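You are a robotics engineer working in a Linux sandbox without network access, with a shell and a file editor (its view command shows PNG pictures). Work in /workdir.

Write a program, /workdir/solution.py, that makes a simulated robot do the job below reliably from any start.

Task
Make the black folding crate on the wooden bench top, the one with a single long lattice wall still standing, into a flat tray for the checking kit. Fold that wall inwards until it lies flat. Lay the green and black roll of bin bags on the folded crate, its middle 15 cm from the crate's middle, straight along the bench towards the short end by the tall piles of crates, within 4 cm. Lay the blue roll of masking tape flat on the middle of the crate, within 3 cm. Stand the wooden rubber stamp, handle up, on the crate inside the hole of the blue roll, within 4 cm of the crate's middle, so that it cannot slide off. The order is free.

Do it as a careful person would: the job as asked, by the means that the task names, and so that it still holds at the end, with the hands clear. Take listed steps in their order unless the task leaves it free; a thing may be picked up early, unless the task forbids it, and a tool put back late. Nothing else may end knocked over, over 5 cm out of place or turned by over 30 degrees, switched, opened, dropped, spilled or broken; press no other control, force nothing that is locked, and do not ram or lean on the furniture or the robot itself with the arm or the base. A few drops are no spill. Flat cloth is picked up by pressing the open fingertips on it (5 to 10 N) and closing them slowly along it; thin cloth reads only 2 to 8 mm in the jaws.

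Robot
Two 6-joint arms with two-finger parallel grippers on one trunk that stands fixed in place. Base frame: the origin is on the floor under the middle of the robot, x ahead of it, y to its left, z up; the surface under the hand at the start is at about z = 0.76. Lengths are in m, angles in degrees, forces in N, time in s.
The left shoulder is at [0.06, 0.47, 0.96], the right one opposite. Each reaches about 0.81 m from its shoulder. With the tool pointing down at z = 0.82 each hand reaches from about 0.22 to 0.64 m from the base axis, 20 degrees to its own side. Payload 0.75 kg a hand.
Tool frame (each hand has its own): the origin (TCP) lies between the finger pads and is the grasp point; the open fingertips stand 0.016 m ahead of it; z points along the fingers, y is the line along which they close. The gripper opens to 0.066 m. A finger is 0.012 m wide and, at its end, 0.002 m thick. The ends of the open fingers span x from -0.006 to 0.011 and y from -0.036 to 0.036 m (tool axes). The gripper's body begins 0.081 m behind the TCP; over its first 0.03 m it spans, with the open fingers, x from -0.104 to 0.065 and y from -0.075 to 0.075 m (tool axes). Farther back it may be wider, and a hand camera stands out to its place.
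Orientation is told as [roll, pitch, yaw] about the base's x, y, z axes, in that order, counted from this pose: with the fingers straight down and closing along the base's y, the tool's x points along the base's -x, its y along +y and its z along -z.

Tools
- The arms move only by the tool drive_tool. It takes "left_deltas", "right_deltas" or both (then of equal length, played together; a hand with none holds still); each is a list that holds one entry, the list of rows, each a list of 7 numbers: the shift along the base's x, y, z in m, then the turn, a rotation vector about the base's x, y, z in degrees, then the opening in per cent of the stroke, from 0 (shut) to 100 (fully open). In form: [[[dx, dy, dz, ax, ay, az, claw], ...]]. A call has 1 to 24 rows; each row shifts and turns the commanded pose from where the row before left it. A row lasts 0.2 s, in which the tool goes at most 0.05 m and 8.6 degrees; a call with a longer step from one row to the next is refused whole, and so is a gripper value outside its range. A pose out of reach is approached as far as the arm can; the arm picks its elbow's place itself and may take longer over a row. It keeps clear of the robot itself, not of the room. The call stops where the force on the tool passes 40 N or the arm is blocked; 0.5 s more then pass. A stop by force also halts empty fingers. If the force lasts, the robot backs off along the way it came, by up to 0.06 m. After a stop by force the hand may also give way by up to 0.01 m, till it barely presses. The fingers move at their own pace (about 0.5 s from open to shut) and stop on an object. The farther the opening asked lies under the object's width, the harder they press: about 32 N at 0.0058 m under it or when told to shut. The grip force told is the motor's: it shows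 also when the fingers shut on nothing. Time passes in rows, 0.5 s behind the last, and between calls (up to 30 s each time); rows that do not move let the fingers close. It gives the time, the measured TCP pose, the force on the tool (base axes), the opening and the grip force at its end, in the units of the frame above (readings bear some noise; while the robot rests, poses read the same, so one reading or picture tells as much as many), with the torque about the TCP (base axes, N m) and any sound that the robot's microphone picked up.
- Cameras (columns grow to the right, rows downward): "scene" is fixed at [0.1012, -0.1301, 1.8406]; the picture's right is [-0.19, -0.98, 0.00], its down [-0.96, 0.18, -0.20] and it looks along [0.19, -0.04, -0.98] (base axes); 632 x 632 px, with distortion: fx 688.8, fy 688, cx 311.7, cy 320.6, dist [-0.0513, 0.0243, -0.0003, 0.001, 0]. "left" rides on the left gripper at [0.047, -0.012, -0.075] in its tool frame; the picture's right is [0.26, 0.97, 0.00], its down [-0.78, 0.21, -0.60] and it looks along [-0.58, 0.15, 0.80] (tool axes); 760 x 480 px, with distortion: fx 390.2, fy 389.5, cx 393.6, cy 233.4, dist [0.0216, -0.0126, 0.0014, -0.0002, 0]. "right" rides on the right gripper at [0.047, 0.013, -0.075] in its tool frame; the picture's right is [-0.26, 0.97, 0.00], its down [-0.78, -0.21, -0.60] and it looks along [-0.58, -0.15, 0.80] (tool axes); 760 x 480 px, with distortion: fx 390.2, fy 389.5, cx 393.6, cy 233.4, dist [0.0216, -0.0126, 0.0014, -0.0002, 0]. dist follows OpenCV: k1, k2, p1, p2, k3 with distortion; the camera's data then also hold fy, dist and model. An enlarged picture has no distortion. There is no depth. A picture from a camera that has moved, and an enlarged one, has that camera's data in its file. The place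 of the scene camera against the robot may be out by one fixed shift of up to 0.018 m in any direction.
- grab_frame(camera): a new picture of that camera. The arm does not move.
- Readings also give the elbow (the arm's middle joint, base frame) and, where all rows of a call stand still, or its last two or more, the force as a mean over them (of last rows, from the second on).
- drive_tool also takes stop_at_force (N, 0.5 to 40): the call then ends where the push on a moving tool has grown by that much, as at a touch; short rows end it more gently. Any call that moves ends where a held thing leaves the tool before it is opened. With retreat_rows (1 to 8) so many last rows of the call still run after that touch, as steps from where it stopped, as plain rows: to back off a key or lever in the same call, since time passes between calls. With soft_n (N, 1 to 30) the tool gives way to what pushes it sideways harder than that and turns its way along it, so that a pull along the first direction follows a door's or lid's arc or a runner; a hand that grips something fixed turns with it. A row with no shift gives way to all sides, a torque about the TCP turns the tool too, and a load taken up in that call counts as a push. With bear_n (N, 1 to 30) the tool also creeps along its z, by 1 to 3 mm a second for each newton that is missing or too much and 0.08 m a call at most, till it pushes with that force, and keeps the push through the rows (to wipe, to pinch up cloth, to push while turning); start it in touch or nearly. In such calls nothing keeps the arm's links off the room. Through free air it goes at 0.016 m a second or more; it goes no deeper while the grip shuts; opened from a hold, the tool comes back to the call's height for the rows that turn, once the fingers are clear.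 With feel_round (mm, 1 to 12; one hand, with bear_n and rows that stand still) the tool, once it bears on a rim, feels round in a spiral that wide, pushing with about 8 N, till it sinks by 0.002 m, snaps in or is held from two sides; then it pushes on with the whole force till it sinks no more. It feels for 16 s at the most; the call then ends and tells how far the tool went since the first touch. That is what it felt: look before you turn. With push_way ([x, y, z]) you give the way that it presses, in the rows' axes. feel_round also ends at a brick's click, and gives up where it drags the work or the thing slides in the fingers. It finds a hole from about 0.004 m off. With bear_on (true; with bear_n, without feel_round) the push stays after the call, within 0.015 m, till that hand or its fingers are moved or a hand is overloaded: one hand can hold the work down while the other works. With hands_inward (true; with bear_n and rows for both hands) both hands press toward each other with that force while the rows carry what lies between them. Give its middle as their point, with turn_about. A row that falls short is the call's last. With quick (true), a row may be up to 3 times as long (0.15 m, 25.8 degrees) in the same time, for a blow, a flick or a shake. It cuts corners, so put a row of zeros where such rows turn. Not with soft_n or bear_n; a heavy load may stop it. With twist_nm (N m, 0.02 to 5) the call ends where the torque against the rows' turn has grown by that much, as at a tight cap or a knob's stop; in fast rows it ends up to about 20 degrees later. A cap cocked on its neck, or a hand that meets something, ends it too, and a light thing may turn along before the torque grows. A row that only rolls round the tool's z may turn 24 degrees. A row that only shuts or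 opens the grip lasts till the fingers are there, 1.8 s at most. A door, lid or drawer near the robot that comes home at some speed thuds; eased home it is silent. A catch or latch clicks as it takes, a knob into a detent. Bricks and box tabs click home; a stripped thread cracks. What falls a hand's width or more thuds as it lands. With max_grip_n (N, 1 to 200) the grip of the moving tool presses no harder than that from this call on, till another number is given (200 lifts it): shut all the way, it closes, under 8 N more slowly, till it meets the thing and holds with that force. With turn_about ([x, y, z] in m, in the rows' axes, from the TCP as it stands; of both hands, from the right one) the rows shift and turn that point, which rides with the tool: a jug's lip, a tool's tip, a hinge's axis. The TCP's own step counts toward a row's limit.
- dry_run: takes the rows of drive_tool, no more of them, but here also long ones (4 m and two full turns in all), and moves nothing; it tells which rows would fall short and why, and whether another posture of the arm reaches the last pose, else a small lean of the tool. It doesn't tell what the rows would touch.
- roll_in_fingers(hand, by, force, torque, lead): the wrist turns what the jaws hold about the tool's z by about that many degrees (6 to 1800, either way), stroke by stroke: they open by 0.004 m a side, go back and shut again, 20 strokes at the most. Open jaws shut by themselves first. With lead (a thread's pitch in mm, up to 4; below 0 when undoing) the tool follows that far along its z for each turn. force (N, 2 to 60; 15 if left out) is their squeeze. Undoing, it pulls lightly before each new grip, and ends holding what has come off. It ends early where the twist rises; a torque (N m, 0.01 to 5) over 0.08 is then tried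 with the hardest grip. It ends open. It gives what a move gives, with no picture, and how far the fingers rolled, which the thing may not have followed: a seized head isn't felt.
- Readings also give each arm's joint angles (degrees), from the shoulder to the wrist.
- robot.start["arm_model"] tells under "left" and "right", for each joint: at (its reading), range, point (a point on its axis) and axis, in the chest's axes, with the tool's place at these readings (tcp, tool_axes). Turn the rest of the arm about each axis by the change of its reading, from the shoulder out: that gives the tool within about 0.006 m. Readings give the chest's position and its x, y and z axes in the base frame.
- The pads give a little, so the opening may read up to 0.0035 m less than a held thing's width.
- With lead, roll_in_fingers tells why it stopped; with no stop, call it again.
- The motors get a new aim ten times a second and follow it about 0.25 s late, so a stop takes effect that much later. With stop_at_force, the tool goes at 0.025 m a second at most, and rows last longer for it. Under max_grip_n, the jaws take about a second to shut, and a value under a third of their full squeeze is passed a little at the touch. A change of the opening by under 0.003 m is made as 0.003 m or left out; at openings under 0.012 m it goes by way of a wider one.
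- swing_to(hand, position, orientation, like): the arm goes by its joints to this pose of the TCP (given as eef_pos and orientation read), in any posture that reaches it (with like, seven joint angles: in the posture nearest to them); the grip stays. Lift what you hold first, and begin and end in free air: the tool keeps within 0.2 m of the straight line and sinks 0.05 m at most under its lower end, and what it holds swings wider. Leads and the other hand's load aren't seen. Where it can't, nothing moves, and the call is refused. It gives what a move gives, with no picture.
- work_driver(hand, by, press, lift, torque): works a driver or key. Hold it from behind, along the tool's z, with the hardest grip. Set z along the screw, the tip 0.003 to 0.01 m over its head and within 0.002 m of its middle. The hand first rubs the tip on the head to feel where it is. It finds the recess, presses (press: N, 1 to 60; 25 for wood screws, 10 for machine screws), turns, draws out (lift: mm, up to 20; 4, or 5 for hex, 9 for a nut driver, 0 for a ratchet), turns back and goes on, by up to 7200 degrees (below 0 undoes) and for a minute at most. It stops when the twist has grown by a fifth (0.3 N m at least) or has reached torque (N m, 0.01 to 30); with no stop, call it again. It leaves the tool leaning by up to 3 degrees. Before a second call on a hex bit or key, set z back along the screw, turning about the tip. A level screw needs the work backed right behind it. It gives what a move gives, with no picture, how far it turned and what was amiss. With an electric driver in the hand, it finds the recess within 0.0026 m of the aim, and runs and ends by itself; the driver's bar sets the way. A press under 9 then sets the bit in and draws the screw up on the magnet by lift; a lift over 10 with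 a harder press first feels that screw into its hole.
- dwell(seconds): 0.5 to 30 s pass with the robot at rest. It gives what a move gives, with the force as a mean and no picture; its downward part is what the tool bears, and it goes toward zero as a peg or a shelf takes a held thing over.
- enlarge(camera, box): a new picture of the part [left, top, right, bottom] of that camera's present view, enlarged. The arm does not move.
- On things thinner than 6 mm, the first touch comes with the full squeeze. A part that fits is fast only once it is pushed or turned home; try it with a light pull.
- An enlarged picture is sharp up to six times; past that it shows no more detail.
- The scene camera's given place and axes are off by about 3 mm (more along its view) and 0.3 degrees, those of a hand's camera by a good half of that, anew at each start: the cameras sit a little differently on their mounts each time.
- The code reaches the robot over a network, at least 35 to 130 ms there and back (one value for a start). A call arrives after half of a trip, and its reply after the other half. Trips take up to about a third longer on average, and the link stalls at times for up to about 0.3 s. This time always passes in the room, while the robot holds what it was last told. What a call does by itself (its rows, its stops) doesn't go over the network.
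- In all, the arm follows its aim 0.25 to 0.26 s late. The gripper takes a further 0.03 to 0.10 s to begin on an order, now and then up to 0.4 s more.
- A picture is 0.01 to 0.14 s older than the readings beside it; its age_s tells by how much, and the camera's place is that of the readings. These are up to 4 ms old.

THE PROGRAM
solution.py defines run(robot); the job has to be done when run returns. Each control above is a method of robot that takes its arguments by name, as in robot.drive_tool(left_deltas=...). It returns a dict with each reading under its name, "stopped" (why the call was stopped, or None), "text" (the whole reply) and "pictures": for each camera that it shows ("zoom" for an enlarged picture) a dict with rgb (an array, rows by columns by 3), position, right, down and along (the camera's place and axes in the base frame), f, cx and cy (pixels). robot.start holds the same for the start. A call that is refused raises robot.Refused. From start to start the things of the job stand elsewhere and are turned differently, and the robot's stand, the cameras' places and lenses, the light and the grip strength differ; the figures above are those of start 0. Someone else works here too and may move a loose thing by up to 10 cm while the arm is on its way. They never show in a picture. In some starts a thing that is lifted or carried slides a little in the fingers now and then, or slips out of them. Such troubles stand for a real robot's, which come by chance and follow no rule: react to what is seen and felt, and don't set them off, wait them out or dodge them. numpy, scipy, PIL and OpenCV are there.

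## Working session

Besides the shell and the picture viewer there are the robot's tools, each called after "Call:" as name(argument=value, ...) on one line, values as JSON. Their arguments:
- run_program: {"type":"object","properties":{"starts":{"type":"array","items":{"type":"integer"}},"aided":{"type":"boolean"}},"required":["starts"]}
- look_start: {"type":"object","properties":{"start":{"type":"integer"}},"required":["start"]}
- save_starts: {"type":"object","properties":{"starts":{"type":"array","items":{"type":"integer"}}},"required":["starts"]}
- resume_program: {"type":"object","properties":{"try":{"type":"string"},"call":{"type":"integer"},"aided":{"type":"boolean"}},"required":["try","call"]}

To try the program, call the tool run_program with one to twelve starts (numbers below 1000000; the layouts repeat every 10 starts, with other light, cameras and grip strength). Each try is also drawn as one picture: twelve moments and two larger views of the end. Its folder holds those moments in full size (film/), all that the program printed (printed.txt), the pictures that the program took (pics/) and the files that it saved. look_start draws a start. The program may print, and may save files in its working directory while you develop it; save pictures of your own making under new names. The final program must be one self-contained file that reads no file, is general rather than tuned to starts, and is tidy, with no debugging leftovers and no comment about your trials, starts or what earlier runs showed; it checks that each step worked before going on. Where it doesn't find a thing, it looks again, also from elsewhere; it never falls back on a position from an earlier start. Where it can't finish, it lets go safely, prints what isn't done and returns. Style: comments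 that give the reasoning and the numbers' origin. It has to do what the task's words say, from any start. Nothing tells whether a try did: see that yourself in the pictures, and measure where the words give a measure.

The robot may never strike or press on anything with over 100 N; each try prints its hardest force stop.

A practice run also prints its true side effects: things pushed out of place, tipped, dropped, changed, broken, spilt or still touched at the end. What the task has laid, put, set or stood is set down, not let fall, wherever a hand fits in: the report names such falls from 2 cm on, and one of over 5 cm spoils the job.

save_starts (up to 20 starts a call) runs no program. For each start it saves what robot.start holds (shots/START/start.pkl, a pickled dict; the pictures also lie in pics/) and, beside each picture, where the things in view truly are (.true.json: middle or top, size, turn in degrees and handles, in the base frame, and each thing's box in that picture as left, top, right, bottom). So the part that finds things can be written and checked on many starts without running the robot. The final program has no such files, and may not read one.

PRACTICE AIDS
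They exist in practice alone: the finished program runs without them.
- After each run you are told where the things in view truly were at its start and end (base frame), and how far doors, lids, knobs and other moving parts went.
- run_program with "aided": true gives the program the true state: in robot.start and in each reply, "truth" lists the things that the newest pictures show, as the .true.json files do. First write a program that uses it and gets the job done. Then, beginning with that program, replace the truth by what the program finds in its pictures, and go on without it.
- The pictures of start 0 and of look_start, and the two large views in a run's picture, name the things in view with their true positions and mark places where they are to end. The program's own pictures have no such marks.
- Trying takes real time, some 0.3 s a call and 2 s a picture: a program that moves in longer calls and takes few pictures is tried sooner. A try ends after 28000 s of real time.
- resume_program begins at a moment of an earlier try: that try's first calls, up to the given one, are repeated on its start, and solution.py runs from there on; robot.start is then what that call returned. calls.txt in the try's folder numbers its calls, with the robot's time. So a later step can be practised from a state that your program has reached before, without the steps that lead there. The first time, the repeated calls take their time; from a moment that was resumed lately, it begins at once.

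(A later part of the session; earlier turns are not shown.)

```bash
cd /workdir && wc -l src/*.py && cat src/1_head.py src/2_crate.py
```

```text
   81 src/1_head.py
  155 src/2_crate.py
  309 src/3_things.py
  199 src/4_arm.py
  145 src/5_plan.py
  392 src/6_job.py
 1281 total
"""Fold the crate's standing wall and lay the checking kit on the folded crate.

All planning is done in the crate's frame: origin on the bench under the
crate's middle, x across the bench away from the robot, y along the bench to
the robot's left, z up. Lengths are in m, angles in degrees, forces in N.

The slots in the crate's long walls serve as a ruler: they place the scene
camera against the crate, and they show how far each hand truly is from its
readings. The three things are found by fitting their shapes to their colours.
The program then looks, moves one thing and looks again until all is in place,
so a thing that was moved or has slipped is simply taken once more.
"""
import itertools

import cv2
import numpy as np
from scipy.optimize import least_squares
from scipy.spatial import cKDTree
from scipy.spatial.transform import Rotation


class Trouble(Exception):
    """A step did not go as planned; a new look decides how to go on."""


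# ---------------------------------------------------------------- geometry

X, Y, Z = np.eye(3)
inv = np.linalg.inv
norm = np.linalg.norm


def turn(vector):
    """The rotation matrix of a rotation vector in degrees."""
    return Rotation.from_rotvec(vector, degrees=True).as_matrix()


def pose(position=(0, 0, 0), rotation=np.eye(3)):
    matrix = np.eye(4)
    matrix[:3, :3], matrix[:3, 3] = rotation, position
    return matrix


def apply(matrix, points):
    return points @ matrix[:3, :3].T + matrix[:3, 3]


def about(pivot, rotation, shift=(0, 0, 0)):
    """The motion that turns about a point and then shifts."""
    return pose(pivot - rotation @ pivot + shift, rotation)


def shifted(matrix, shift):
    return pose(shift) @ matrix


def difference(start, end):
    """Shift and rotation vector that lead from one pose to another."""
    rotation = Rotation.from_matrix(end[:3, :3] @ start[:3, :3].T)
    return end[:3, 3] - start[:3, 3], rotation.as_rotvec(degrees=True)


def between(start, end, share):
    shift, rotation = difference(start, end)
    return about(start[:3, 3], turn(share * rotation), share * shift) @ start


def tilt(matrix):
    """How far a pose's z axis leans from upright."""
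    return np.degrees(np.arccos(np.clip(matrix[2, 2], -1, 1)))


def grid(*axes):
    return np.array(list(itertools.product(*axes)), float)


def spaced(low, high, step):
    """Values from low to high, both included, at most a step apart."""
    return np.linspace(low, high, int(np.ceil(abs(high - low) / step - 1e-9)) + 1)


# --------------------------------------------------------------- the crate

# The crate is a 0.6 x 0.4 m Euro crate; the finer sizes were measured on it.
# Its long walls do not meet when they lie flat: a gap runs between them, down
# to the crate's floor, and that is where the stamp comes to stand.
WALL_TOP = 0.042            # upper face of a long wall that lies flat
GAP_FLOOR = 0.008
GAP_HALF_WIDTH = 0.035
HINGE = np.array([-0.177, 0, 0.026])    # of the standing wall, the near one
WALL_LENGTH = 0.142         # from the hinge to the free edge
WALL_THICKNESS = 0.016
NOMINAL_CRATE = pose((0.42, -0.1, 0.76))    # middle of the search on the bench

# Solid boxes, each as its lowest and its highest corner.
FOLDED_CRATE = np.array([
    [(-1, -1, -0.1), (1, 1, 0)],                                # the bench
    [(-0.2, -0.3, 0), (0.2, 0.3, GAP_FLOOR)],
    [(GAP_HALF_WIDTH, -0.3, 0), (0.2, 0.3, WALL_TOP)],          # long walls
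    [(-0.2, -0.3, 0), (-GAP_HALF_WIDTH, 0.3, WALL_TOP)],
    [(-0.2, 0.115, 0), (0.2, 0.3, 0.026)],                      # end walls
    [(-0.2, -0.3, 0), (0.2, -0.115, 0.026)]])
STANDING_WALL = np.array([[(-0.2, -0.3, 0), (HINGE[0], 0.3, HINGE[2] + WALL_LENGTH)]])
# Crates of packaging stand right behind the far rim, higher on the left.
NEIGHBOURS = np.array([[(0.22, -1, 0), (1, 1, 0.2)], [(0.22, 0, 0), (1, 1, 0.32)]])

# Each long wall has four fields of 7 x 4 slots, 6 x 15 mm, in a recessed sheet.
SLOT_HEIGHT = 0.030
FAR_SLOTS = np.array([(0.1162 + 0.0211 * (row - 1.5), field + 0.011 * column, SLOT_HEIGHT)
                      for field in (-0.2193, -0.0731, 0.0731, 0.2193)
                      for column in range(-3, 4) for row in range(4)])
NEAR_SLOTS = FAR_SLOTS * (-1, 1, 1)


def clearance(points, boxes):
    """Each point's distance from the nearest box, negative inside."""
    beyond = np.maximum(boxes[:, 0] - points[:, None], points[:, None] - boxes[:, 1])
    return (norm(np.maximum(beyond, 0), axis=2) + np.minimum(beyond.max(axis=2), 0)).min(axis=1)


class View:
    """A picture freed of distortion, with its camera's pose."""

    def __init__(self, picture):
        self.lens = np.array([[picture['f'], 0, picture['cx']],
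                              [0, picture.get('fy', picture['f']), picture['cy']], [0, 0, 1]])
        self.rgb = np.ascontiguousarray(picture['rgb'], np.uint8)
        if picture.get('dist') is not None:
            self.rgb = cv2.undistort(self.rgb, self.lens, np.array(picture['dist'], float))
        axes = np.column_stack([picture[key] for key in ('right', 'down', 'along')])
        self.pose = pose(picture['position'], Rotation.from_matrix(axes).as_matrix())
        self.covered = np.zeros(self.rgb.shape[:2], np.uint8)   # by the robot itself

    def project(self, points):
        """Pixels of points, and their depths."""
        local = apply(inv(self.pose), points) @ self.lens.T
        return local[:, :2] / np.maximum(local[:, 2:], 0.005), local[:, 2]

    def rays(self, pixels):
        """Directions of pixels in the camera's own axes."""
        return np.column_stack([pixels, np.ones(len(pixels))]) @ inv(self.lens).T

    def lookup(self, image, pixels, outside):
        """An image's values at pixels, with a stand-in beyond its border."""
        column, row = np.round(pixels).astype(int).T
        inside = (column >= 0) & (column < image.shape[1]) & (row >= 0) & (row < image.shape[0])
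        values = np.full((len(pixels),) + image.shape[2:], outside, image.dtype)
        values[inside] = image[row[inside], column[inside]]
        return values

    def cover(self, points):
        """Note that a convex part of the robot hides what lies behind it."""
        hull = cv2.convexHull(self.project(points)[0].astype(np.int32))
        cv2.fillConvexPoly(self.covered, hull, 1)


def on_plane(camera, rays, height):
    """Where a camera's rays meet a level plane."""
    rays = rays @ camera[:3, :3].T
    return camera[:3, 3] + rays * ((height - camera[2, 3]) / rays[:, 2:])


def find_slots(view, margin):
    """Rays to slot-shaped dark spots on and around the crate, and their weights."""
    corner = np.array([-0.2 - margin, -0.3 - margin, SLOT_HEIGHT])
    size = tuple(int(-2000 * value) for value in corner[1::-1])
    # A plan view at 1 mm a pixel, rows along x: there all slots look alike.
    to_picture = view.lens @ inv(view.pose)[:3] @ np.column_stack(
        [(0, 0.001, 0, 0), (0.001, 0, 0, 0), (*corner, 1)])
    flags = cv2.INTER_LINEAR | cv2.WARP_INVERSE_MAP
    # Logarithms make the contrast the same in light and in shadow.
    plan = cv2.warpPerspective(np.log(view.rgb.mean(axis=2, dtype=np.float32) + 8),
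                               to_picture, size, flags=flags)
    seen = cv2.warpPerspective(1 - view.covered, to_picture, size, flags=flags)
    slot, end = cv2.blur(plan, (3, 11)), cv2.blur(plan, (5, 3))
    # A slot is darker than all four bars round it, half a pitch away.
    bars = [(np.roll(image, step, axis) + np.roll(image, step + 1, axis)) / 2
            for image, axis, steps in ((slot, 1, (5, -6)), (end, 0, (10, -11))) for step in steps]
    contrast = cv2.GaussianBlur(np.min(bars, axis=0) - slot, (0, 0), 1)
    contrast *= cv2.erode(seen, np.ones((23, 13), np.uint8))
    peak = (contrast == cv2.dilate(contrast, np.ones((15, 7), np.uint8))) & (contrast > 0.1)
    spots = corner + 0.001 * np.column_stack([*np.nonzero(peak), np.zeros(peak.sum())])
    rays = apply(inv(view.pose), spots)
    best = [k for k in np.argsort(-contrast[peak]) if rays[k, 2] > 0][:300]
    return rays[best], np.minimum(contrast[peak][best] / 0.4, 1)


def register(view, slots, pivot, reach, lifts, yaws, leans=(0,)):
    """Correct a view's pose so that the slots in it fall on the crate's slots.

    The camera may be out by `reach` sideways, and by the given lifts and
    turns about `pivot`. Gives the rays that matched and their slots.
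    """
    rays, weights = find_slots(view, reach)
    if len(rays) < 10:
        return rays[:0], slots[:0]
    # The lattice repeats itself, so a local fit could lock on one slot off.
    # Instead every spot votes for the shifts that would put it on some slot.
    cell = 0.0015
    half = int(reach / cell) + 2
    pair_weights = np.repeat(weights, len(slots))
    guesses = []
    for *rotation, lift in itertools.product(leans, leans, yaws, lifts):
        spots = on_plane(about(pivot, turn(rotation), lift * Z) @ view.pose, rays, SLOT_HEIGHT)
        row, column = (np.clip((slots[:, k] - spots[:, k, None]).ravel() / cell + half + 0.5,
                               0, 2 * half).astype(int) for k in (0, 1))
        votes = np.bincount(row * (2 * half + 1) + column, pair_weights, (2 * half + 1) ** 2)
        votes = votes.reshape(2 * half + 1, -1)[1:-1, 1:-1].astype(np.float32)
        _, count, _, (column, row) = cv2.minMaxLoc(cv2.GaussianBlur(votes, (3, 5), 1, sigmaY=1.4))
        guesses.append((count, (row + 1 - half) * cell, (column + 1 - half) * cell, lift, *rotation))

    def camera(change):
        return about(pivot, turn(change[3:]), change[:3]) @ view.pose

    def spots_at(change):
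        return on_plane(camera(change), rays, SLOT_HEIGHT)

    # What is not searched for is held nearly fixed.
    spread = np.array([reach, reach, max(lifts), max(leans), max(leans), max(yaws)]) + 1e-5
    tree = cKDTree(slots)
    results = []
    for _, *change in sorted(guesses, reverse=True)[:10]:
        for _ in range(3):
            distance, nearest = tree.query(spots_at(change))
            near = distance < 0.004
            change = least_squares(
                lambda x: np.append((spots_at(x) - slots[nearest])[near] / 0.001, x / spread),
                change, loss='soft_l1', x_scale=spread).x
        distance, nearest = tree.query(spots_at(change))
        near = distance < 0.0025
        score = weights @ np.exp(-(distance / 0.002) ** 2)
        results.append((score, camera(change), rays[near], slots[nearest[near]]))
    _, view.pose, rays, slots = max(results, key=lambda result: result[0])
    return rays, slots
```

```bash
cd /workdir && cat src/3_things.py
```

```text
# -------------------------------------------------------------- the things

SPACING = 0.002             # between the surface points of a thing's model


def lathe(profile):
    """Points and normals of a (radius, z) outline spun round z, solid on its left."""
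    points, normals = [], []
    for start, end in zip(np.array(profile[:-1]), np.array(profile[1:])):
        along = (end - start) / norm(end - start)
        for distance in spaced(0, norm(end - start), SPACING):
            radius, z = start + distance * along
            angles = np.linspace(0, 2 * np.pi, int(2 * np.pi * radius / SPACING) + 1, endpoint=False)
            outwards = np.outer(np.cos(angles), X) + np.outer(np.sin(angles), Y)
            points.append(radius * outwards + z * Z)
            normals.append(along[1] * outwards - along[0] * Z)
    return np.vstack(points), np.vstack(normals)


def block(low, high):
    """Points and normals of a box's six faces."""
    points, normals = [], []
    for axis, (side, corner) in itertools.product(range(3), ((-1, low), (1, high))):
        face = grid(*([corner[k]] if k == axis else spaced(low[k], high[k], SPACING) for k in range(3)))
        points.append(face)
        normals.append(np.tile(side * np.eye(3)[axis], (len(face), 1)))
    return np.vstack(points), np.vstack(normals)


class Thing:
    """A loose thing: its shape about its own middle, and its pose as last seen.

    Each kind tells its `tint` (how strongly a pixel has its colour), the
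    `headings` in which it looks different when upright, the `falls` that it
    may have taken, and its `grips`: tool poses in its own frame, with a cost.
    """

    def __init__(self, points, normals, coloured):
        self.points, self.normals, self.coloured = points, normals, coloured
        self.tree = cKDTree(points)
        self.pose = None

    def resting_at(self, x, y, rotation):
        """Its pose when it is lowered onto the crate there, turned like this."""
        points = self.points @ rotation.T + (x, y, 0)
        low, high = FOLDED_CRATE[:, 0], FOLDED_CRATE[:, 1]
        over = ((points[:, None, :2] >= low[:, :2]) & (points[:, None, :2] <= high[:, :2])).all(axis=2)
        return pose((x, y, ((over * high[:, 2]).max(axis=1) - points[:, 2]).max()), rotation)

    def clearance(self, points, place):
        """The points' distances from it in this pose, negative inside, 0.05 at most."""
        points = apply(inv(place), points)
        distance, nearest = self.tree.query(points, distance_upper_bound=0.05)
        nearest = nearest.clip(max=len(self.points) - 1)
        depth = np.einsum('ij,ij->i', self.points[nearest] - points, self.normals[nearest])
        return np.where(depth > 0.8 * distance, -distance, distance.clip(max=0.05))


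class Tape(Thing):
    """A ring round z: blue paper on a cardboard core."""
    name = 'masking tape'
    OUTER, CORE, HOLE, HALF_HEIGHT = 0.056, 0.0405, 0.038, 0.0125
    width = OUTER - HOLE
    headings = [0]
    falls = [turn(heading * Z) @ turn(lean * Y) for lean in (25, 70) for heading in range(0, 360, 90)]

    def __init__(self):
        low, high = -self.HALF_HEIGHT, self.HALF_HEIGHT
        paper = lathe([(self.CORE, low), (self.OUTER, low), (self.OUTER, high), (self.CORE, high)])
        core = lathe([(self.HOLE, high), (self.HOLE, low)])
        points, normals = (np.vstack(parts) for parts in zip(paper, core))
        super().__init__(points, normals, np.arange(len(points)) < len(paper[0]))

    @staticmethod
    def tint(red, green, blue):
        return np.minimum(blue - red, 2 * (blue - green)) / (blue + 40)

    def grips(self):
        """It is wider than the jaws: take its wall, the fingertips 5 mm short of its underside."""
        for heading, lean, side in grid(range(0, 360, 15), range(-45, 46, 9), (-1, 1)):
            axes = hand_axes(heading, lean)
            tip = side * (self.OUTER + self.HOLE) / 2 * axes[:, 1] + 0.005 * np.sin(np.radians(lean)) * turn(heading * Z)[:, 0]
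            tip[2] = 0.005 - self.HALF_HEIGHT + 0.007 * abs(axes[2, 0])
            yield backed(pose(tip, axes), TIP), 0


class Stamp(Thing):
    """A block, long along y, with a pear-shaped handle along z."""
    name = 'rubber stamp'
    KNOB = 0.019 * Z        # the handle's widest part
    width = 0.032
    headings = range(0, 180, 45)
    falls = [turn(heading * Z) @ turn(fall) for fall in (45 * Y, 90 * Y, 90 * X) for heading in range(0, 360, 45)]

    def __init__(self):
        base = block((-0.0155, -0.031, -0.039), (0.0155, 0.031, -0.022))
        handle = lathe([(0.006, -0.022), (0.008, -0.004), (0.0115, 0.006), (0.0155, 0.014),
                        (0.016, 0.022), (0.0142, 0.032), (0.0075, 0.039), (0, 0.039)])
        points, normals = (np.vstack(parts) for parts in zip(base, handle))
        super().__init__(points, normals, points[:, 2] > -0.035)    # the rubber is dark

    @staticmethod
    def tint(red, green, blue):
        return np.min([red - blue, 3 * (red - green), 3 * (green - blue)], axis=0) / (red + 30)

    def grips(self):
        """By the knob. A fallen stamp needs a leaning hand, and just the fingertips."""
        for heading, lean, short in grid(range(0, 360, 15), range(-60, 61, 12), (0, 0.008)):
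            yield backed(pose(self.KNOB, hand_axes(heading, lean)), short), short / 0.004


class Bags(Thing):
    """A roll along x with flat ends, green but for a black printed panel on top."""
    name = 'roll of bin bags'
    width = 0.05
    headings = range(0, 360, 45)
    falls = [turn(heading * Z) @ turn(roll * X) for roll in (60, -60, 180) for heading in range(0, 360, 45)]

    def __init__(self):
        x, angle = grid(spaced(-0.095, 0.095, SPACING), np.linspace(0, 2 * np.pi, 80, endpoint=False)).T
        wide = np.interp(abs(x), (0.067, 0.08), (0.025, 0.0265))
        high = np.interp(abs(x), (0.067, 0.08), (0.0265, 0.001))
        points = np.column_stack([x, wide * np.cos(angle), high * np.sin(angle)])
        normals = np.column_stack([0 * x, high * np.cos(angle), wide * np.sin(angle)])
        super().__init__(points, normals / norm(normals, axis=1, keepdims=True),
                         (points[:, 2] < 0) | (points[:, 1] > 0.0105))

    @staticmethod
    def tint(red, green, blue):
        return (green - np.maximum(red, blue)) / (green + 30)

    def grips(self):
        """Across its middle, where it balances, or a little beside that."""
        for roll, heading, lean, x in grid(range(0, 360, 15), (0, 180), range(-40, 41, 10), (0, -0.02, 0.02)):
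            yield pose(x * X, turn(roll * X) @ hand_axes(heading, lean)), abs(x) / 0.01


def edge_field(mask):
    """For each pixel: the distance out of a mask (negative inside) and the way out."""
    mask = mask.astype(np.uint8)
    distance = cv2.distanceTransform(1 - mask, cv2.DIST_L2, 5) - cv2.distanceTransform(mask, cv2.DIST_L2, 5)
    distance = np.clip(distance - 0.5 * np.sign(distance), -999, 999)
    slope = np.dstack(np.gradient(cv2.GaussianBlur(distance, (0, 0), 1))[::-1])
    return np.dstack([distance, slope / (norm(slope, axis=2, keepdims=True) + 1e-6)])


class Sight:
    """What one view shows of one thing: where its colour surely is, and surely is not."""

    def __init__(self, view, thing, others=()):
        self.view, self.thing = view, thing
        rgb = cv2.GaussianBlur(view.rgb, (0, 0), 0.7).astype(np.float32)
        # Most of any view is the grey-black crate, which gives the colour cast.
        rgb /= np.clip(np.median((rgb[::4, ::4] + 5) / (rgb[::4, ::4, 1:2] + 5), axis=(0, 1)), 0.9, 1.1)
        tint = thing.tint(*np.moveaxis(rgb, 2, 0))
        foreign = np.zeros_like(view.covered)
        for other in others:
            pixels, depth = view.project(apply(other.pose, other.points))
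            size = max(2, round(0.002 * view.lens[0, 0] / max(np.median(depth), 0.05)))
            for pixel in pixels[(depth > 0.02) & (abs(pixels).max(axis=1) < 2000)].astype(int).tolist():
                cv2.circle(foreign, pixel, size, 1, -1)
        # The things' tints are 0.35 to 0.5 and the crate's is under 0.1. What
        # lies between, glare and the stamp's white label say nothing either way.
        # The fingers catch a faint glow of the thing between them.
        colour = (tint > 0.27) & ((view.covered == 0) | (rgb.max(axis=2) > 75))
        self.absent = (tint < 0.14) & (rgb.min(axis=2) < 150) & (view.covered == 0) & (foreign == 0)
        if isinstance(thing, Stamp):
            # The tape's core and the bench round the crate are brown as well.
            crate = np.zeros_like(foreign)
            corners = view.project(grid((-0.2, 0.2), spaced(-0.3, 0.3, 0.02), [WALL_TOP]))[0]
            cv2.fillConvexPoly(crate, cv2.convexHull(corners.astype(np.int32)), 1)
            colour &= (foreign == 0) & ((crate > 0) | (rgb[..., 0] > 130))
        self.colour = cv2.morphologyEx(colour.astype(np.uint8), cv2.MORPH_OPEN, np.ones((3, 3), np.uint8))
        self.way_in = edge_field(~self.absent)
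        self.way_out = edge_field(self.colour)
        edge = self.colour > cv2.erode(self.colour, np.ones((3, 3), np.uint8))
        self.edge = np.argwhere(edge)[:, ::-1].astype(float)

    def patches(self):
        """Area, x and y of the patches of colour over the crate, the largest first."""
        view, found = self.view, []
        count, labels = cv2.connectedComponents(cv2.dilate(self.colour, np.ones((9, 9), np.uint8)))
        for label in range(1, count):
            pixels = np.argwhere((labels == label) & (self.colour > 0))[:, ::-1]
            spot = on_plane(view.pose, view.rays([pixels.mean(axis=0)]), WALL_TOP + 0.02)[0]
            area = len(pixels) * (norm(spot - view.pose[:3, 3]) / view.lens[0, 0]) ** 2
            if abs(spot[0]) < 0.25 and abs(spot[1]) < 0.38 and area > 0.012 ** 2:
                found.append((area, *spot[:2]))
        return sorted(found, reverse=True)

    def shown(self, place):
        """The points of the thing's colour that face the camera and that the crate leaves free."""
        points = apply(place, self.thing.points[self.thing.coloured])
        eye = self.view.pose[:3, 3] - points
        facing = np.einsum('ij,ij->i', self.thing.normals[self.thing.coloured] @ place[:3, :3].T, eye) > 0
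        # A ray from down in the gap has to pass between the long walls.
        rise = np.clip((WALL_TOP - 0.003 - points[:, 2]) / eye[:, 2], 0, None)
        walled = (rise > 0) & (abs(points[:, 0]) < 0.1) & (abs(points[:, 0] + rise * eye[:, 0]) > GAP_HALF_WIDTH)
        return points[facing & ~walled]

    def pulls(self, place, reach):
        """How the picture disagrees with a pose: points, directions and distances to go.

        Model points where the colour is absent are drawn in; the colour's edge
        within `reach`, where the model leaves it bare, draws the nearest point out.
        """
        view = self.view
        points = self.shown(place)
        pixels, depth = view.project(points)
        field = view.lookup(self.way_in, pixels, np.nan)
        inside = ~np.isnan(field[:, 0]) & (depth > 0.02)
        if inside.sum() < 10:
            return np.zeros((0, 3)), np.zeros((0, 3)), np.zeros(0)
        points, pixels, field = points[inside], pixels[inside], field[inside]
        metres = depth[inside] / view.lens[0, 0]
        stray = np.flatnonzero(field[:, 0] > 0)
        edge = self.edge[::max(1, round(0.5 * SPACING / np.median(metres)))]
        gap, nearest = cKDTree(pixels).query(edge, k=4)
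        outwards = view.lookup(self.way_out, edge, 0)[:, 1:]
        short = np.einsum('ikj,ij->ik', edge[:, None] - pixels[nearest], outwards).min(axis=1)
        nearest, gap = nearest[:, 0], gap[:, 0]
        far = gap * metres[nearest] > 1.5 * SPACING
        outwards[far] = (edge - pixels[nearest])[far] / gap[far, None]
        short[far] = gap[far]
        bare = (short > 0) & (gap * metres[nearest] < reach)
        index = np.append(stray, nearest[bare])
        way = np.vstack([-field[stray, 1:], outwards[bare]])
        # A step in the picture is a step across the ray in space.
        way = np.column_stack([way, -np.einsum('ij,ij->i', way, view.rays(pixels[index])[:, :2])])
        return points[index], way @ view.pose[:3, :3].T, np.append(field[stray, 0], short[bare]) * metres[index]

    def misfit(self, place):
        """Share of the model on absent colour plus share of the colour near it left bare."""
        view = self.view
        pixels, depth = view.project(self.shown(place))
        present, absent = (view.lookup(image, pixels, 0) > 0 for image in (self.colour, self.absent))
        if present.sum() < 30:
            return 1.0
        metres = depth / view.lens[0, 0]
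        stray = (view.lookup(self.way_in, pixels, 0)[:, 0] * metres)[absent] > 0.001
        gap, nearest = cKDTree(pixels).query(np.argwhere(self.colour[::2, ::2])[:, ::-1] * 2)
        gap *= metres[nearest]
        return min(1.0, stray.sum() / (present | absent).sum() + np.mean(gap[gap < 0.02] > SPACING))


def support_pulls(thing, place):
    """Pulls that lift a thing out of the crate and draw its nearest points onto it."""
    points = apply(place, thing.points[::3])
    gap = clearance(points, FOLDED_CRATE)
    near = np.argsort(gap)[:max(12, (gap < 0.001).sum())]
    points, gap = points[near], gap[near]
    way = np.column_stack([clearance(points + 1e-4 * axis, FOLDED_CRATE) - gap for axis in np.eye(3)]) / 1e-4
    return points, way, -gap


def fit(sights, place, spread, axes=np.eye(3), resting=True):
    """Refine a thing's pose from a guess that is good to `spread`.

    That is three shifts (m) and three turns (degrees) in `axes`. Pulls much
    longer than a shrinking scale count less and less, so shadows and specks
    of a like colour do not drag the fit.
    """
    guess = place
    both = np.kron(np.eye(2), axes)
    stiffness = both * np.append(spread[:3], np.radians(spread[3:])) ** -2.0 @ both.T
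    for scale in np.geomspace(0.01, 0.0015, 25):
        points, ways, lengths = map(np.concatenate, zip(*(sight.pulls(place, 5 * scale) for sight in sights)))
        # Neighbouring pulls err alike, so each counts as if good to 4 mm only.
        weights = 0.004 ** -2 / (1 + (lengths / scale) ** 2)
        if resting:
            support = support_pulls(sights[0].thing, place)
            points, ways, lengths = map(np.concatenate, zip((points, ways, lengths), support))
            weights = np.append(weights, np.full(len(support[2]), 0.0007 ** -2 / len(support[2])))
        rows = np.hstack([ways, np.cross(points - place[:3, 3], ways)])
        damping = np.diag(np.repeat([0.5 * scale, 15 * scale], 3) ** -2.0)
        shift, rotation = difference(place, guess)
        step = np.linalg.solve(rows.T * weights @ rows + stiffness + damping,
                               rows.T @ (weights * lengths) + stiffness @ np.append(shift, np.radians(rotation)))
        place = about(place[:3, 3], turn(np.degrees(step[3:])), step[:3]) @ place
    return place


def locate(thing, views, others):
    """Search views for a thing anywhere on or beside the crate: its misfit and pose."""
    sights = [Sight(view, thing, others) for view in views]
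    sights = [sight for sight in sights if sight.patches()]
    if not sights:
        return 1.0, None

    def guesses(rotations):
        for (_, *spot), rotation in itertools.product(sights[0].patches()[:2], rotations):
            upper = (thing.normals @ rotation[2] > 0) & thing.coloured
            yield thing.resting_at(*(spot - rotation[:2] @ thing.points[upper].mean(axis=0)), rotation)

    def best_of(starts, lean):
        places = [fit(sights, start, (0.05, 0.05, 0.05, lean, lean, 60)) for start in starts]
        misfits = [np.mean([sight.misfit(place) for sight in sights]) for place in places]
        return min(misfits), places[np.argmin(misfits)]

    # A small tilt hardly shows. So a thing counts as upright unless a tilted
    # or fallen pose explains the pictures clearly better.
    misfit, place = best_of(guesses([turn(heading * Z) for heading in thing.headings]), 0.01)
    if misfit > 0.04:
        fallen = best_of([place, *guesses(thing.falls)], 60)
        if fallen[0] < 0.7 * misfit - 0.02:
            return fallen
    return misfit, place
```

```bash
cd /workdir && cat src/4_arm.py
```

```text
# ---------------------------------------------------------------- the arms

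DOWN = np.diag([-1.0, 1.0, -1.0])       # tool axes with the fingers straight down
STROKE = 0.066
TIP = 0.016                 # from the grasp point to the fingertips
# A finger is a wedge. Cross-sections: z, from x, to x, thickness.
FINGER = np.array([(TIP, -0.004, 0.009, 0.002), (-0.05, -0.026, 0.031, 0.024),
                   (-0.081, -0.02, 0.02, 0.024)])
# The fingers' rail, the two camera brackets and the wrist, in tool axes.
HAND_BODY = np.vstack([grid(*(spaced(*span, 0.02) for span in box)) for box in (
    ((-0.04, 0.03), (-0.075, 0.075), (-0.11, -0.081)),
    ((-0.104, -0.04), (-0.025, 0.025), (-0.14, -0.081)),
    ((0.03, 0.065), (-0.025, 0.025), (-0.11, -0.066)),
    ((-0.04, 0.04), (-0.04, 0.04), (-0.23, -0.11)))])
UPPER_ARM, FOREARM, WRIST_TO_TOOL = 0.306, 0.3, 0.2
# Nearer to full stretch (0.606) joint friction alone reads over 30 N.
WRIST_REACH = 0.57


def hand_axes(heading, lean=0):
    """Fingers down, closing across `heading`, their tips leaning towards it."""
    return turn(heading * Z) @ turn(-lean * Y) @ DOWN


def backed(tool, distance):
    """A tool pose drawn back along the fingers."""
    return tool @ pose(-distance * Z)


def finger_points(width, side, pad=0.0):
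    """Points on one finger's edges and faces, in tool axes."""
    z = spaced(-0.081, TIP, 0.006)
    low, high, thickness = (np.interp(z, FINGER[::-1, 0], FINGER[::-1, k]) for k in (1, 2, 3))
    return np.vstack([np.column_stack([x, side * (width / 2 + y), z + pad])
                      for x in (low - pad, (low + high) / 2, high + pad)
                      for y in (0 * z - pad, thickness + pad)])


def hand_points(width):
    return np.vstack([finger_points(width, -1), finger_points(width, 1), HAND_BODY])


class Rig:
    """The robot, its latest readings, and the crate's pose as the scene camera has it."""

    def __init__(self, robot):
        self.robot, self.readings, self.crate = robot, robot.start, NOMINAL_CRATE


class Arm:
    """One arm, driven in the crate's frame."""

    def __init__(self, rig, side):
        self.rig, self.side = rig, side
        self.model = rig.robot.start['arm_model'][side]
        self.chest = np.array(rig.robot.start['chest position'])
        self.shoulder = self.chest + self.model['point'][1]
        self.mount = inv(self.read_pose()) @ View(rig.robot.start['pictures'][side]).pose
        self.opening = STROKE
        # Six joint offsets (degrees), then the scene camera's shift (m).
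        self.errors = np.zeros(9)
        self.sightings = []
        # Parked beside its shoulder, the arm hides nothing from the scene camera.
        outwards = np.sign(self.shoulder[1])
        self.parking = pose(self.shoulder + (0.2, 0.1 * outwards, 0.12), DOWN)

    def read(self, name):
        return self.rig.readings[f'{self.side}_{name}']

    def read_pose(self):
        rotation = Rotation.from_euler('xyz', self.read('orientation'), degrees=True)
        return pose(self.read('eef_pos'), rotation.as_matrix() @ DOWN)

    def correction(self, joints, errors):
        """The motion from a pose as read to the true one, at these joint angles."""
        def chain(angles):
            motion = np.eye(4)
            for point, axis, angle in zip(self.model['point'], self.model['axis'], angles - self.model['at']):
                motion = motion @ about(self.chest + point, turn(angle * np.array(axis)))
            return motion
        # The readings list a seventh joint, the third, which these arms lack.
        joints = np.array(joints)
        return shifted(chain(joints + np.insert(errors[:6], 2, 0)) @ inv(chain(joints)), errors[6:])

    def frame(self):
        """From the base frame as read to the crate's frame, in the present posture."""
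        return inv(self.rig.crate) @ self.correction(self.read('joint angles'), self.errors)

    @property
    def pose(self):
        return self.frame() @ self.read_pose()

    @property
    def width(self):
        return self.read('gripper_width')

    def view(self):
        """A picture of the hand's camera, with the fingers marked in it."""
        view = View(self.rig.robot.grab_frame(camera=self.side)['pictures'][self.side])
        view.pose = self.frame() @ view.pose
        for side in (-1, 1):
            view.cover(apply(self.pose, finger_points(self.width, side, pad=0.003)))
        return view

    def solve_errors(self):
        """Fit the errors to all sightings of slots; gives each sighting's misfit (m)."""
        def misses(errors):
            return [on_plane(inv(crate) @ self.correction(joints, errors) @ camera, rays, SLOT_HEIGHT) - slots
                    for crate, joints, camera, rays, slots in self.sightings]

        # The joints are out by some 2 degrees, the scene camera by up to 18 mm.
        # A sighting's slots err together, so it counts as six of 1 mm.
        spread = np.array([2.0] * 6 + [0.012] * 3)
        self.errors = least_squares(lambda errors: np.concatenate(
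            [miss.ravel() * np.sqrt(6 / len(miss)) / 0.001 for miss in misses(errors)] + [errors / spread]),
            np.zeros(9), x_scale=spread).x
        return np.array([norm(miss, axis=1).mean() for miss in misses(self.errors)])

    def sight_slots(self, slots):
        """Learn from the slots in the hand's camera where the hand truly is. Gives the view."""
        view = self.view()
        camera = inv(self.frame()) @ view.pose
        turns = spaced(-6, 6, 2)
        rays, slots = register(view, slots, self.pose[:3, 3], 0.035, spaced(-0.018, 0.018, 0.009), turns, turns)
        if len(rays) >= 30:
            self.sightings.append((self.rig.crate, self.read('joint angles'), camera, rays, slots))
            # A sighting that locked on one slot off cannot agree with the others.
            while self.sightings and (misfits := self.solve_errors()).max() > 0.002:
                del self.sightings[misfits.argmax()]
        view.pose = self.frame() @ camera
        return view

    def stretch(self, tools):
        """From the shoulder to the wrist for these tool poses, in the base frame."""
        tools = self.rig.crate @ tools
        return tools[..., :3, 3] - self.errors[6:] - WRIST_TO_TOOL * tools[..., :3, 2] - self.shoulder

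    def effort(self, tools, reach=WRIST_REACH):
        """A cost for holding each of these tool poses; infinite where the arm cannot."""
        wrist, axes = self.stretch(tools), (self.rig.crate @ tools)[..., :3, :3]
        length = norm(wrist, axis=-1)
        outwards = wrist * (1, 1, 0) / norm(wrist[..., :2], axis=-1, keepdims=True)
        # With the elbow up, the forearm slopes down from the line to the wrist.
        slope = np.arcsin(wrist[..., 2] / length) - np.arccos(np.clip(
            (length ** 2 + FOREARM ** 2 - UPPER_ARM ** 2) / (2 * length * FOREARM), -1, 1))
        forearm = outwards * np.cos(slope)[..., None] + Z * np.sin(slope)[..., None]
        bend = np.degrees(np.arccos(np.clip((forearm * axes[..., 2]).sum(axis=-1), -1, 1)))
        lean = np.degrees(np.arccos(np.clip(-axes[..., 2, 2], -1, 1)))
        twist = np.degrees(np.arctan2((axes[..., 1] * outwards).sum(axis=-1),
                                      (axes[..., 1] * np.cross(Z, outwards)).sum(axis=-1)))
        # The wrist bends to 126 degrees, loses a freedom when straight, and rolls to 175.
        able = ((length < reach) & (norm(wrist[..., :2], axis=-1) > 0.15)
                & (bend > 22) & (bend < 118) & (abs(twist) < 125) & (lean < 62))
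        return np.where(able, (np.maximum(length - 0.5, 0) / 0.03) ** 2 + (lean / 35) ** 2 + (twist / 70) ** 2, np.inf)

    def drive(self, steps, **options):
        """Play steps (shift and turn, in the crate's axes). Gives why it stopped early, if it did."""
        to_base = self.frame()[:3, :3].T
        if 'turn_about' in options:
            options['turn_about'] = (to_base @ (options['turn_about'] - self.pose[:3, 3])).tolist()
        rows = [[*map(float, to_base @ shift), *map(float, to_base @ rotation), 100 * self.opening / STROKE]
                for shift, rotation in steps]
        for first in range(0, len(rows), 24):
            self.rig.readings = self.rig.robot.drive_tool(**{f'{self.side}_deltas': [rows[first:first + 24]]}, **options)
            if self.rig.readings['stopped']:
                break
        return self.rig.readings['stopped']

    def step_to(self, target, pace, **options):
        """One straight move at `pace` m a row, with 250 degrees counting as a metre."""
        shift, rotation = difference(self.pose, target)
        count = int(max(norm(shift), norm(rotation) / 250) / pace) + 1
        return self.drive([(shift / count, rotation / count)] * count, **options)

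    def move(self, target, pace=0.03, within=0.002, **options):
        """Go to a pose. The soft joints stop short of it, so what is left is asked for again."""
        stops = 0
        for tries in range(7):
            shift, rotation = difference(self.pose, target)
            miss = max(norm(shift), norm(rotation) / 500)
            if miss < within or tries == 6:
                break
            stopped = self.step_to(target, pace, **options)
            # Friction that changes sides can pass for a touch, but only once.
            stops += bool(stopped)
            if stopped and (stops > 1 or 'stop_at_force' not in options or self.lost_grip()):
                raise Trouble(f'The {self.side} hand {stopped}')
        if miss > within + 0.006:
            raise Trouble(f'The {self.side} hand stays {miss:.3f} m from its aim')

    def set_opening(self, opening):
        self.opening = float(opening)
        self.drive([(0 * Z, 0 * Z)])

    def lost_grip(self):
        """Whether the jaws are shut on nothing; the thinnest thing gripped is 16 mm."""
        return self.opening == 0 and self.width < 0.008
```

```bash
cd /workdir && cat src/5_plan.py
```

```text
# ---------------------------------------------------------------- planning

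def reach_out(target):
    """A pose short of a grasp, where the hand's camera has the thing in full view."""
    return target @ pose((0.03, 0, -0.075))


def worry(gap, least):
    """A cost for passing this near to something: none from 10 mm on."""
    return np.inf if gap < least else (max(0.01 - gap, 0) / 0.005) ** 2


class Space:
    """What a hand and its load must keep clear of."""

    def __init__(self, things):
        self.things, self.wall_up = things, True

    def others(self, thing=None):
        return [other for other in self.things if other is not thing and other.pose is not None]

    def gaps(self, points, but=None):
        """The points' distances from the fixed surroundings, and from the loose things."""
        boxes = np.vstack([FOLDED_CRATE, NEIGHBOURS] + [STANDING_WALL] * self.wall_up)
        loose = [other.clearance(points, other.pose) for other in self.others(but)]
        return clearance(points, boxes), np.min([np.full(len(points), 0.05)] + loose, axis=0)

    def hand_gap(self, tool, opening, but=None):
        return np.min(self.gaps(apply(tool, hand_points(opening)), but))

    def opening_for(self, thing, place, tool, slacks):
        """The best opening for coming to or leaving a thing along the fingers, and its cost."""
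        options = []
        for slack in slacks:
            opening = min(thing.width + 2 * slack, STROKE)
            hand = hand_points(opening)
            # Far from the fingertips, a degree of error already makes millimetres.
            pad = np.tile(np.where(hand[:, 2] < -0.06, 0.005, 0), 4)
            points = np.vstack([apply(backed(tool, distance), hand) for distance in (0, 0.015, 0.035, 0.06)])
            fixed, loose = (gap - pad for gap in self.gaps(points, thing))
            own = thing.clearance(points, place).min()
            options.append((worry(fixed.min(), 0.002) + 2 * worry(loose.min(), 0.003) + worry(own, 0.003), opening))
        return min(options)

    def route(self, thing, start, goal, hold):
        """Poses that take a held thing to just over its goal, as low as will pass; or None.

        The thing stays low so that a slip does it no harm, and rises only
        where something is in its way.
        """
        body = thing.points[::5]
        hand = apply(hold, hand_points(thing.width))

        def free(place):
            load, fingers = self.gaps(apply(place, body), thing), self.gaps(apply(place, hand), thing)
            return min(load[0].min() - 0.014, load[1].min() - 0.016, np.min(fingers) - 0.008) >= 0

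        def at_height(place, height):
            return shifted(place, (height - place[2, 3]) * Z)

        shift, rotation = difference(start, goal)
        path = [between(start, goal, share) for share in spaced(0, 1, 1 / (
            2 + norm(shift[:2]) / 0.015 + norm(rotation) / 12))]
        heights = [next((height for height in np.arange(place[2, 3], 0.25, 0.004)
                         if free(at_height(place, height))), None) for place in path]
        if None in heights:
            return None
        low, high = max(heights[:2]), max(heights)
        rise = next((k - 1 for k, height in enumerate(heights) if height > low + 0.008), 0)
        corners = [at_height(start, high)] if rise == 0 else [
            at_height(start, low + 0.004), at_height(path[rise], low + 0.004), at_height(path[rise], high)]
        corners.append(at_height(goal, high))
        # Going straight up and straight down must not take another thing along.
        for end, top in ((start, corners[0]), (goal, corners[-1])):
            loose = [self.gaps(apply(between(end, top, share), body), thing)[1].min() for share in spaced(0, 1, 0.125)]
            if min(loose) < (min(0.003, loose[0] - 0.002) if end is start else 0.005):
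                return None
        return corners

    def way(self, arm, target, opening):
        """Poses that take an empty hand to a target clear of everything; or None."""
        start = arm.pose
        least = min(0.02, self.hand_gap(start, opening) - 0.002, self.hand_gap(target, opening) - 0.002)

        def raised(tool, height):
            tool = shifted(tool, max(height - tool[2, 3], 0) * Z)
            while norm(wrist := arm.stretch(tool)) > WRIST_REACH:
                tool = shifted(tool, -0.01 * (wrist * (1, 1, 0)) @ arm.rig.crate[:3, :3] / norm(wrist[:2]))
            return tool

        for height in (0, 0.17, 0.22, 0.27, 0.32):
            corners = [start, raised(start, height), raised(target, height), target] if height else [start, target]
            if all(self.hand_gap(between(a, b, share), opening) >= least
                   for a, b in zip(corners, corners[1:])
                   for share in spaced(0, 1, 0.03 / (0.03 + norm(difference(a, b)[0]) + norm(difference(a, b)[1]) / 500))):
                return corners[1:]
        return None


class Plan:
    """How one arm takes one thing to a goal. `hold` is the tool's pose in the thing's frame."""

    def __init__(self, arm, thing, hold, goal, route, opening, release):
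        self.arm, self.thing, self.hold, self.goal = arm, thing, hold, goal
        self.route, self.opening, self.release = route, opening, release


def make_plan(space, arms, thing, goals, grips, held=False, failed=()):
    """The cheapest feasible choice of arm, grip and goal, or None.

    Goals and grips come as (pose, cost). Reach is cheap to judge, so it sorts
    the choices; the clearances are then worked out for the best ones only.
    """
    (goals, goal_costs), (holds, grip_costs) = (map(np.array, zip(*pairs)) for pairs in (goals, grips))
    takes, puts = thing.pose @ holds, goals[:, None] @ holds
    turning = np.array([norm(difference(thing.pose, goal)[1]) for goal in goals])
    for tool in failed:
        grip_costs = grip_costs + 6 * (norm((takes - tool)[:, :3] * (1, 1, 1, 20), axis=(1, 2)) < 0.8)
    # An arm that has yet to be calibrated is brought in only where it clearly pays.
    costs = np.array([(0 if held else arm.effort(takes)) + arm.effort(puts) + grip_costs + 5 * (not arm.sightings)
                      + (goal_costs + (turning / 60) ** 2)[:, None] for arm in arms])
    openings, best, best_cost, tried = {}, None, np.inf, 0
    for index in np.argsort(costs, axis=None):
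        which, goal, grip = np.unravel_index(index, costs.shape)
        arm, cost = arms[which], costs[which, goal, grip]
        if cost >= best_cost or tried > 400:
            break
        if grip not in openings:
            openings[grip] = (0, 0) if held else space.opening_for(thing, thing.pose, takes[grip], (0.013, 0.006))
        cost += openings[grip][0]
        if cost >= best_cost:
            continue
        tried += 1
        leaving, release = space.opening_for(thing, goals[goal], puts[goal, grip], (0.01, 0.005))
        cost += leaving
        if cost >= best_cost - 0.3:
            continue
        route = space.route(thing, thing.pose, goals[goal], holds[grip])
        if route is None:
            tried += 10
        elif np.isfinite(arm.effort(np.array(route) @ holds[grip], WRIST_REACH + 0.012)).all():
            best, best_cost = Plan(arm, thing, holds[grip], goals[goal], route, openings[grip][1], release), cost
    return best
```

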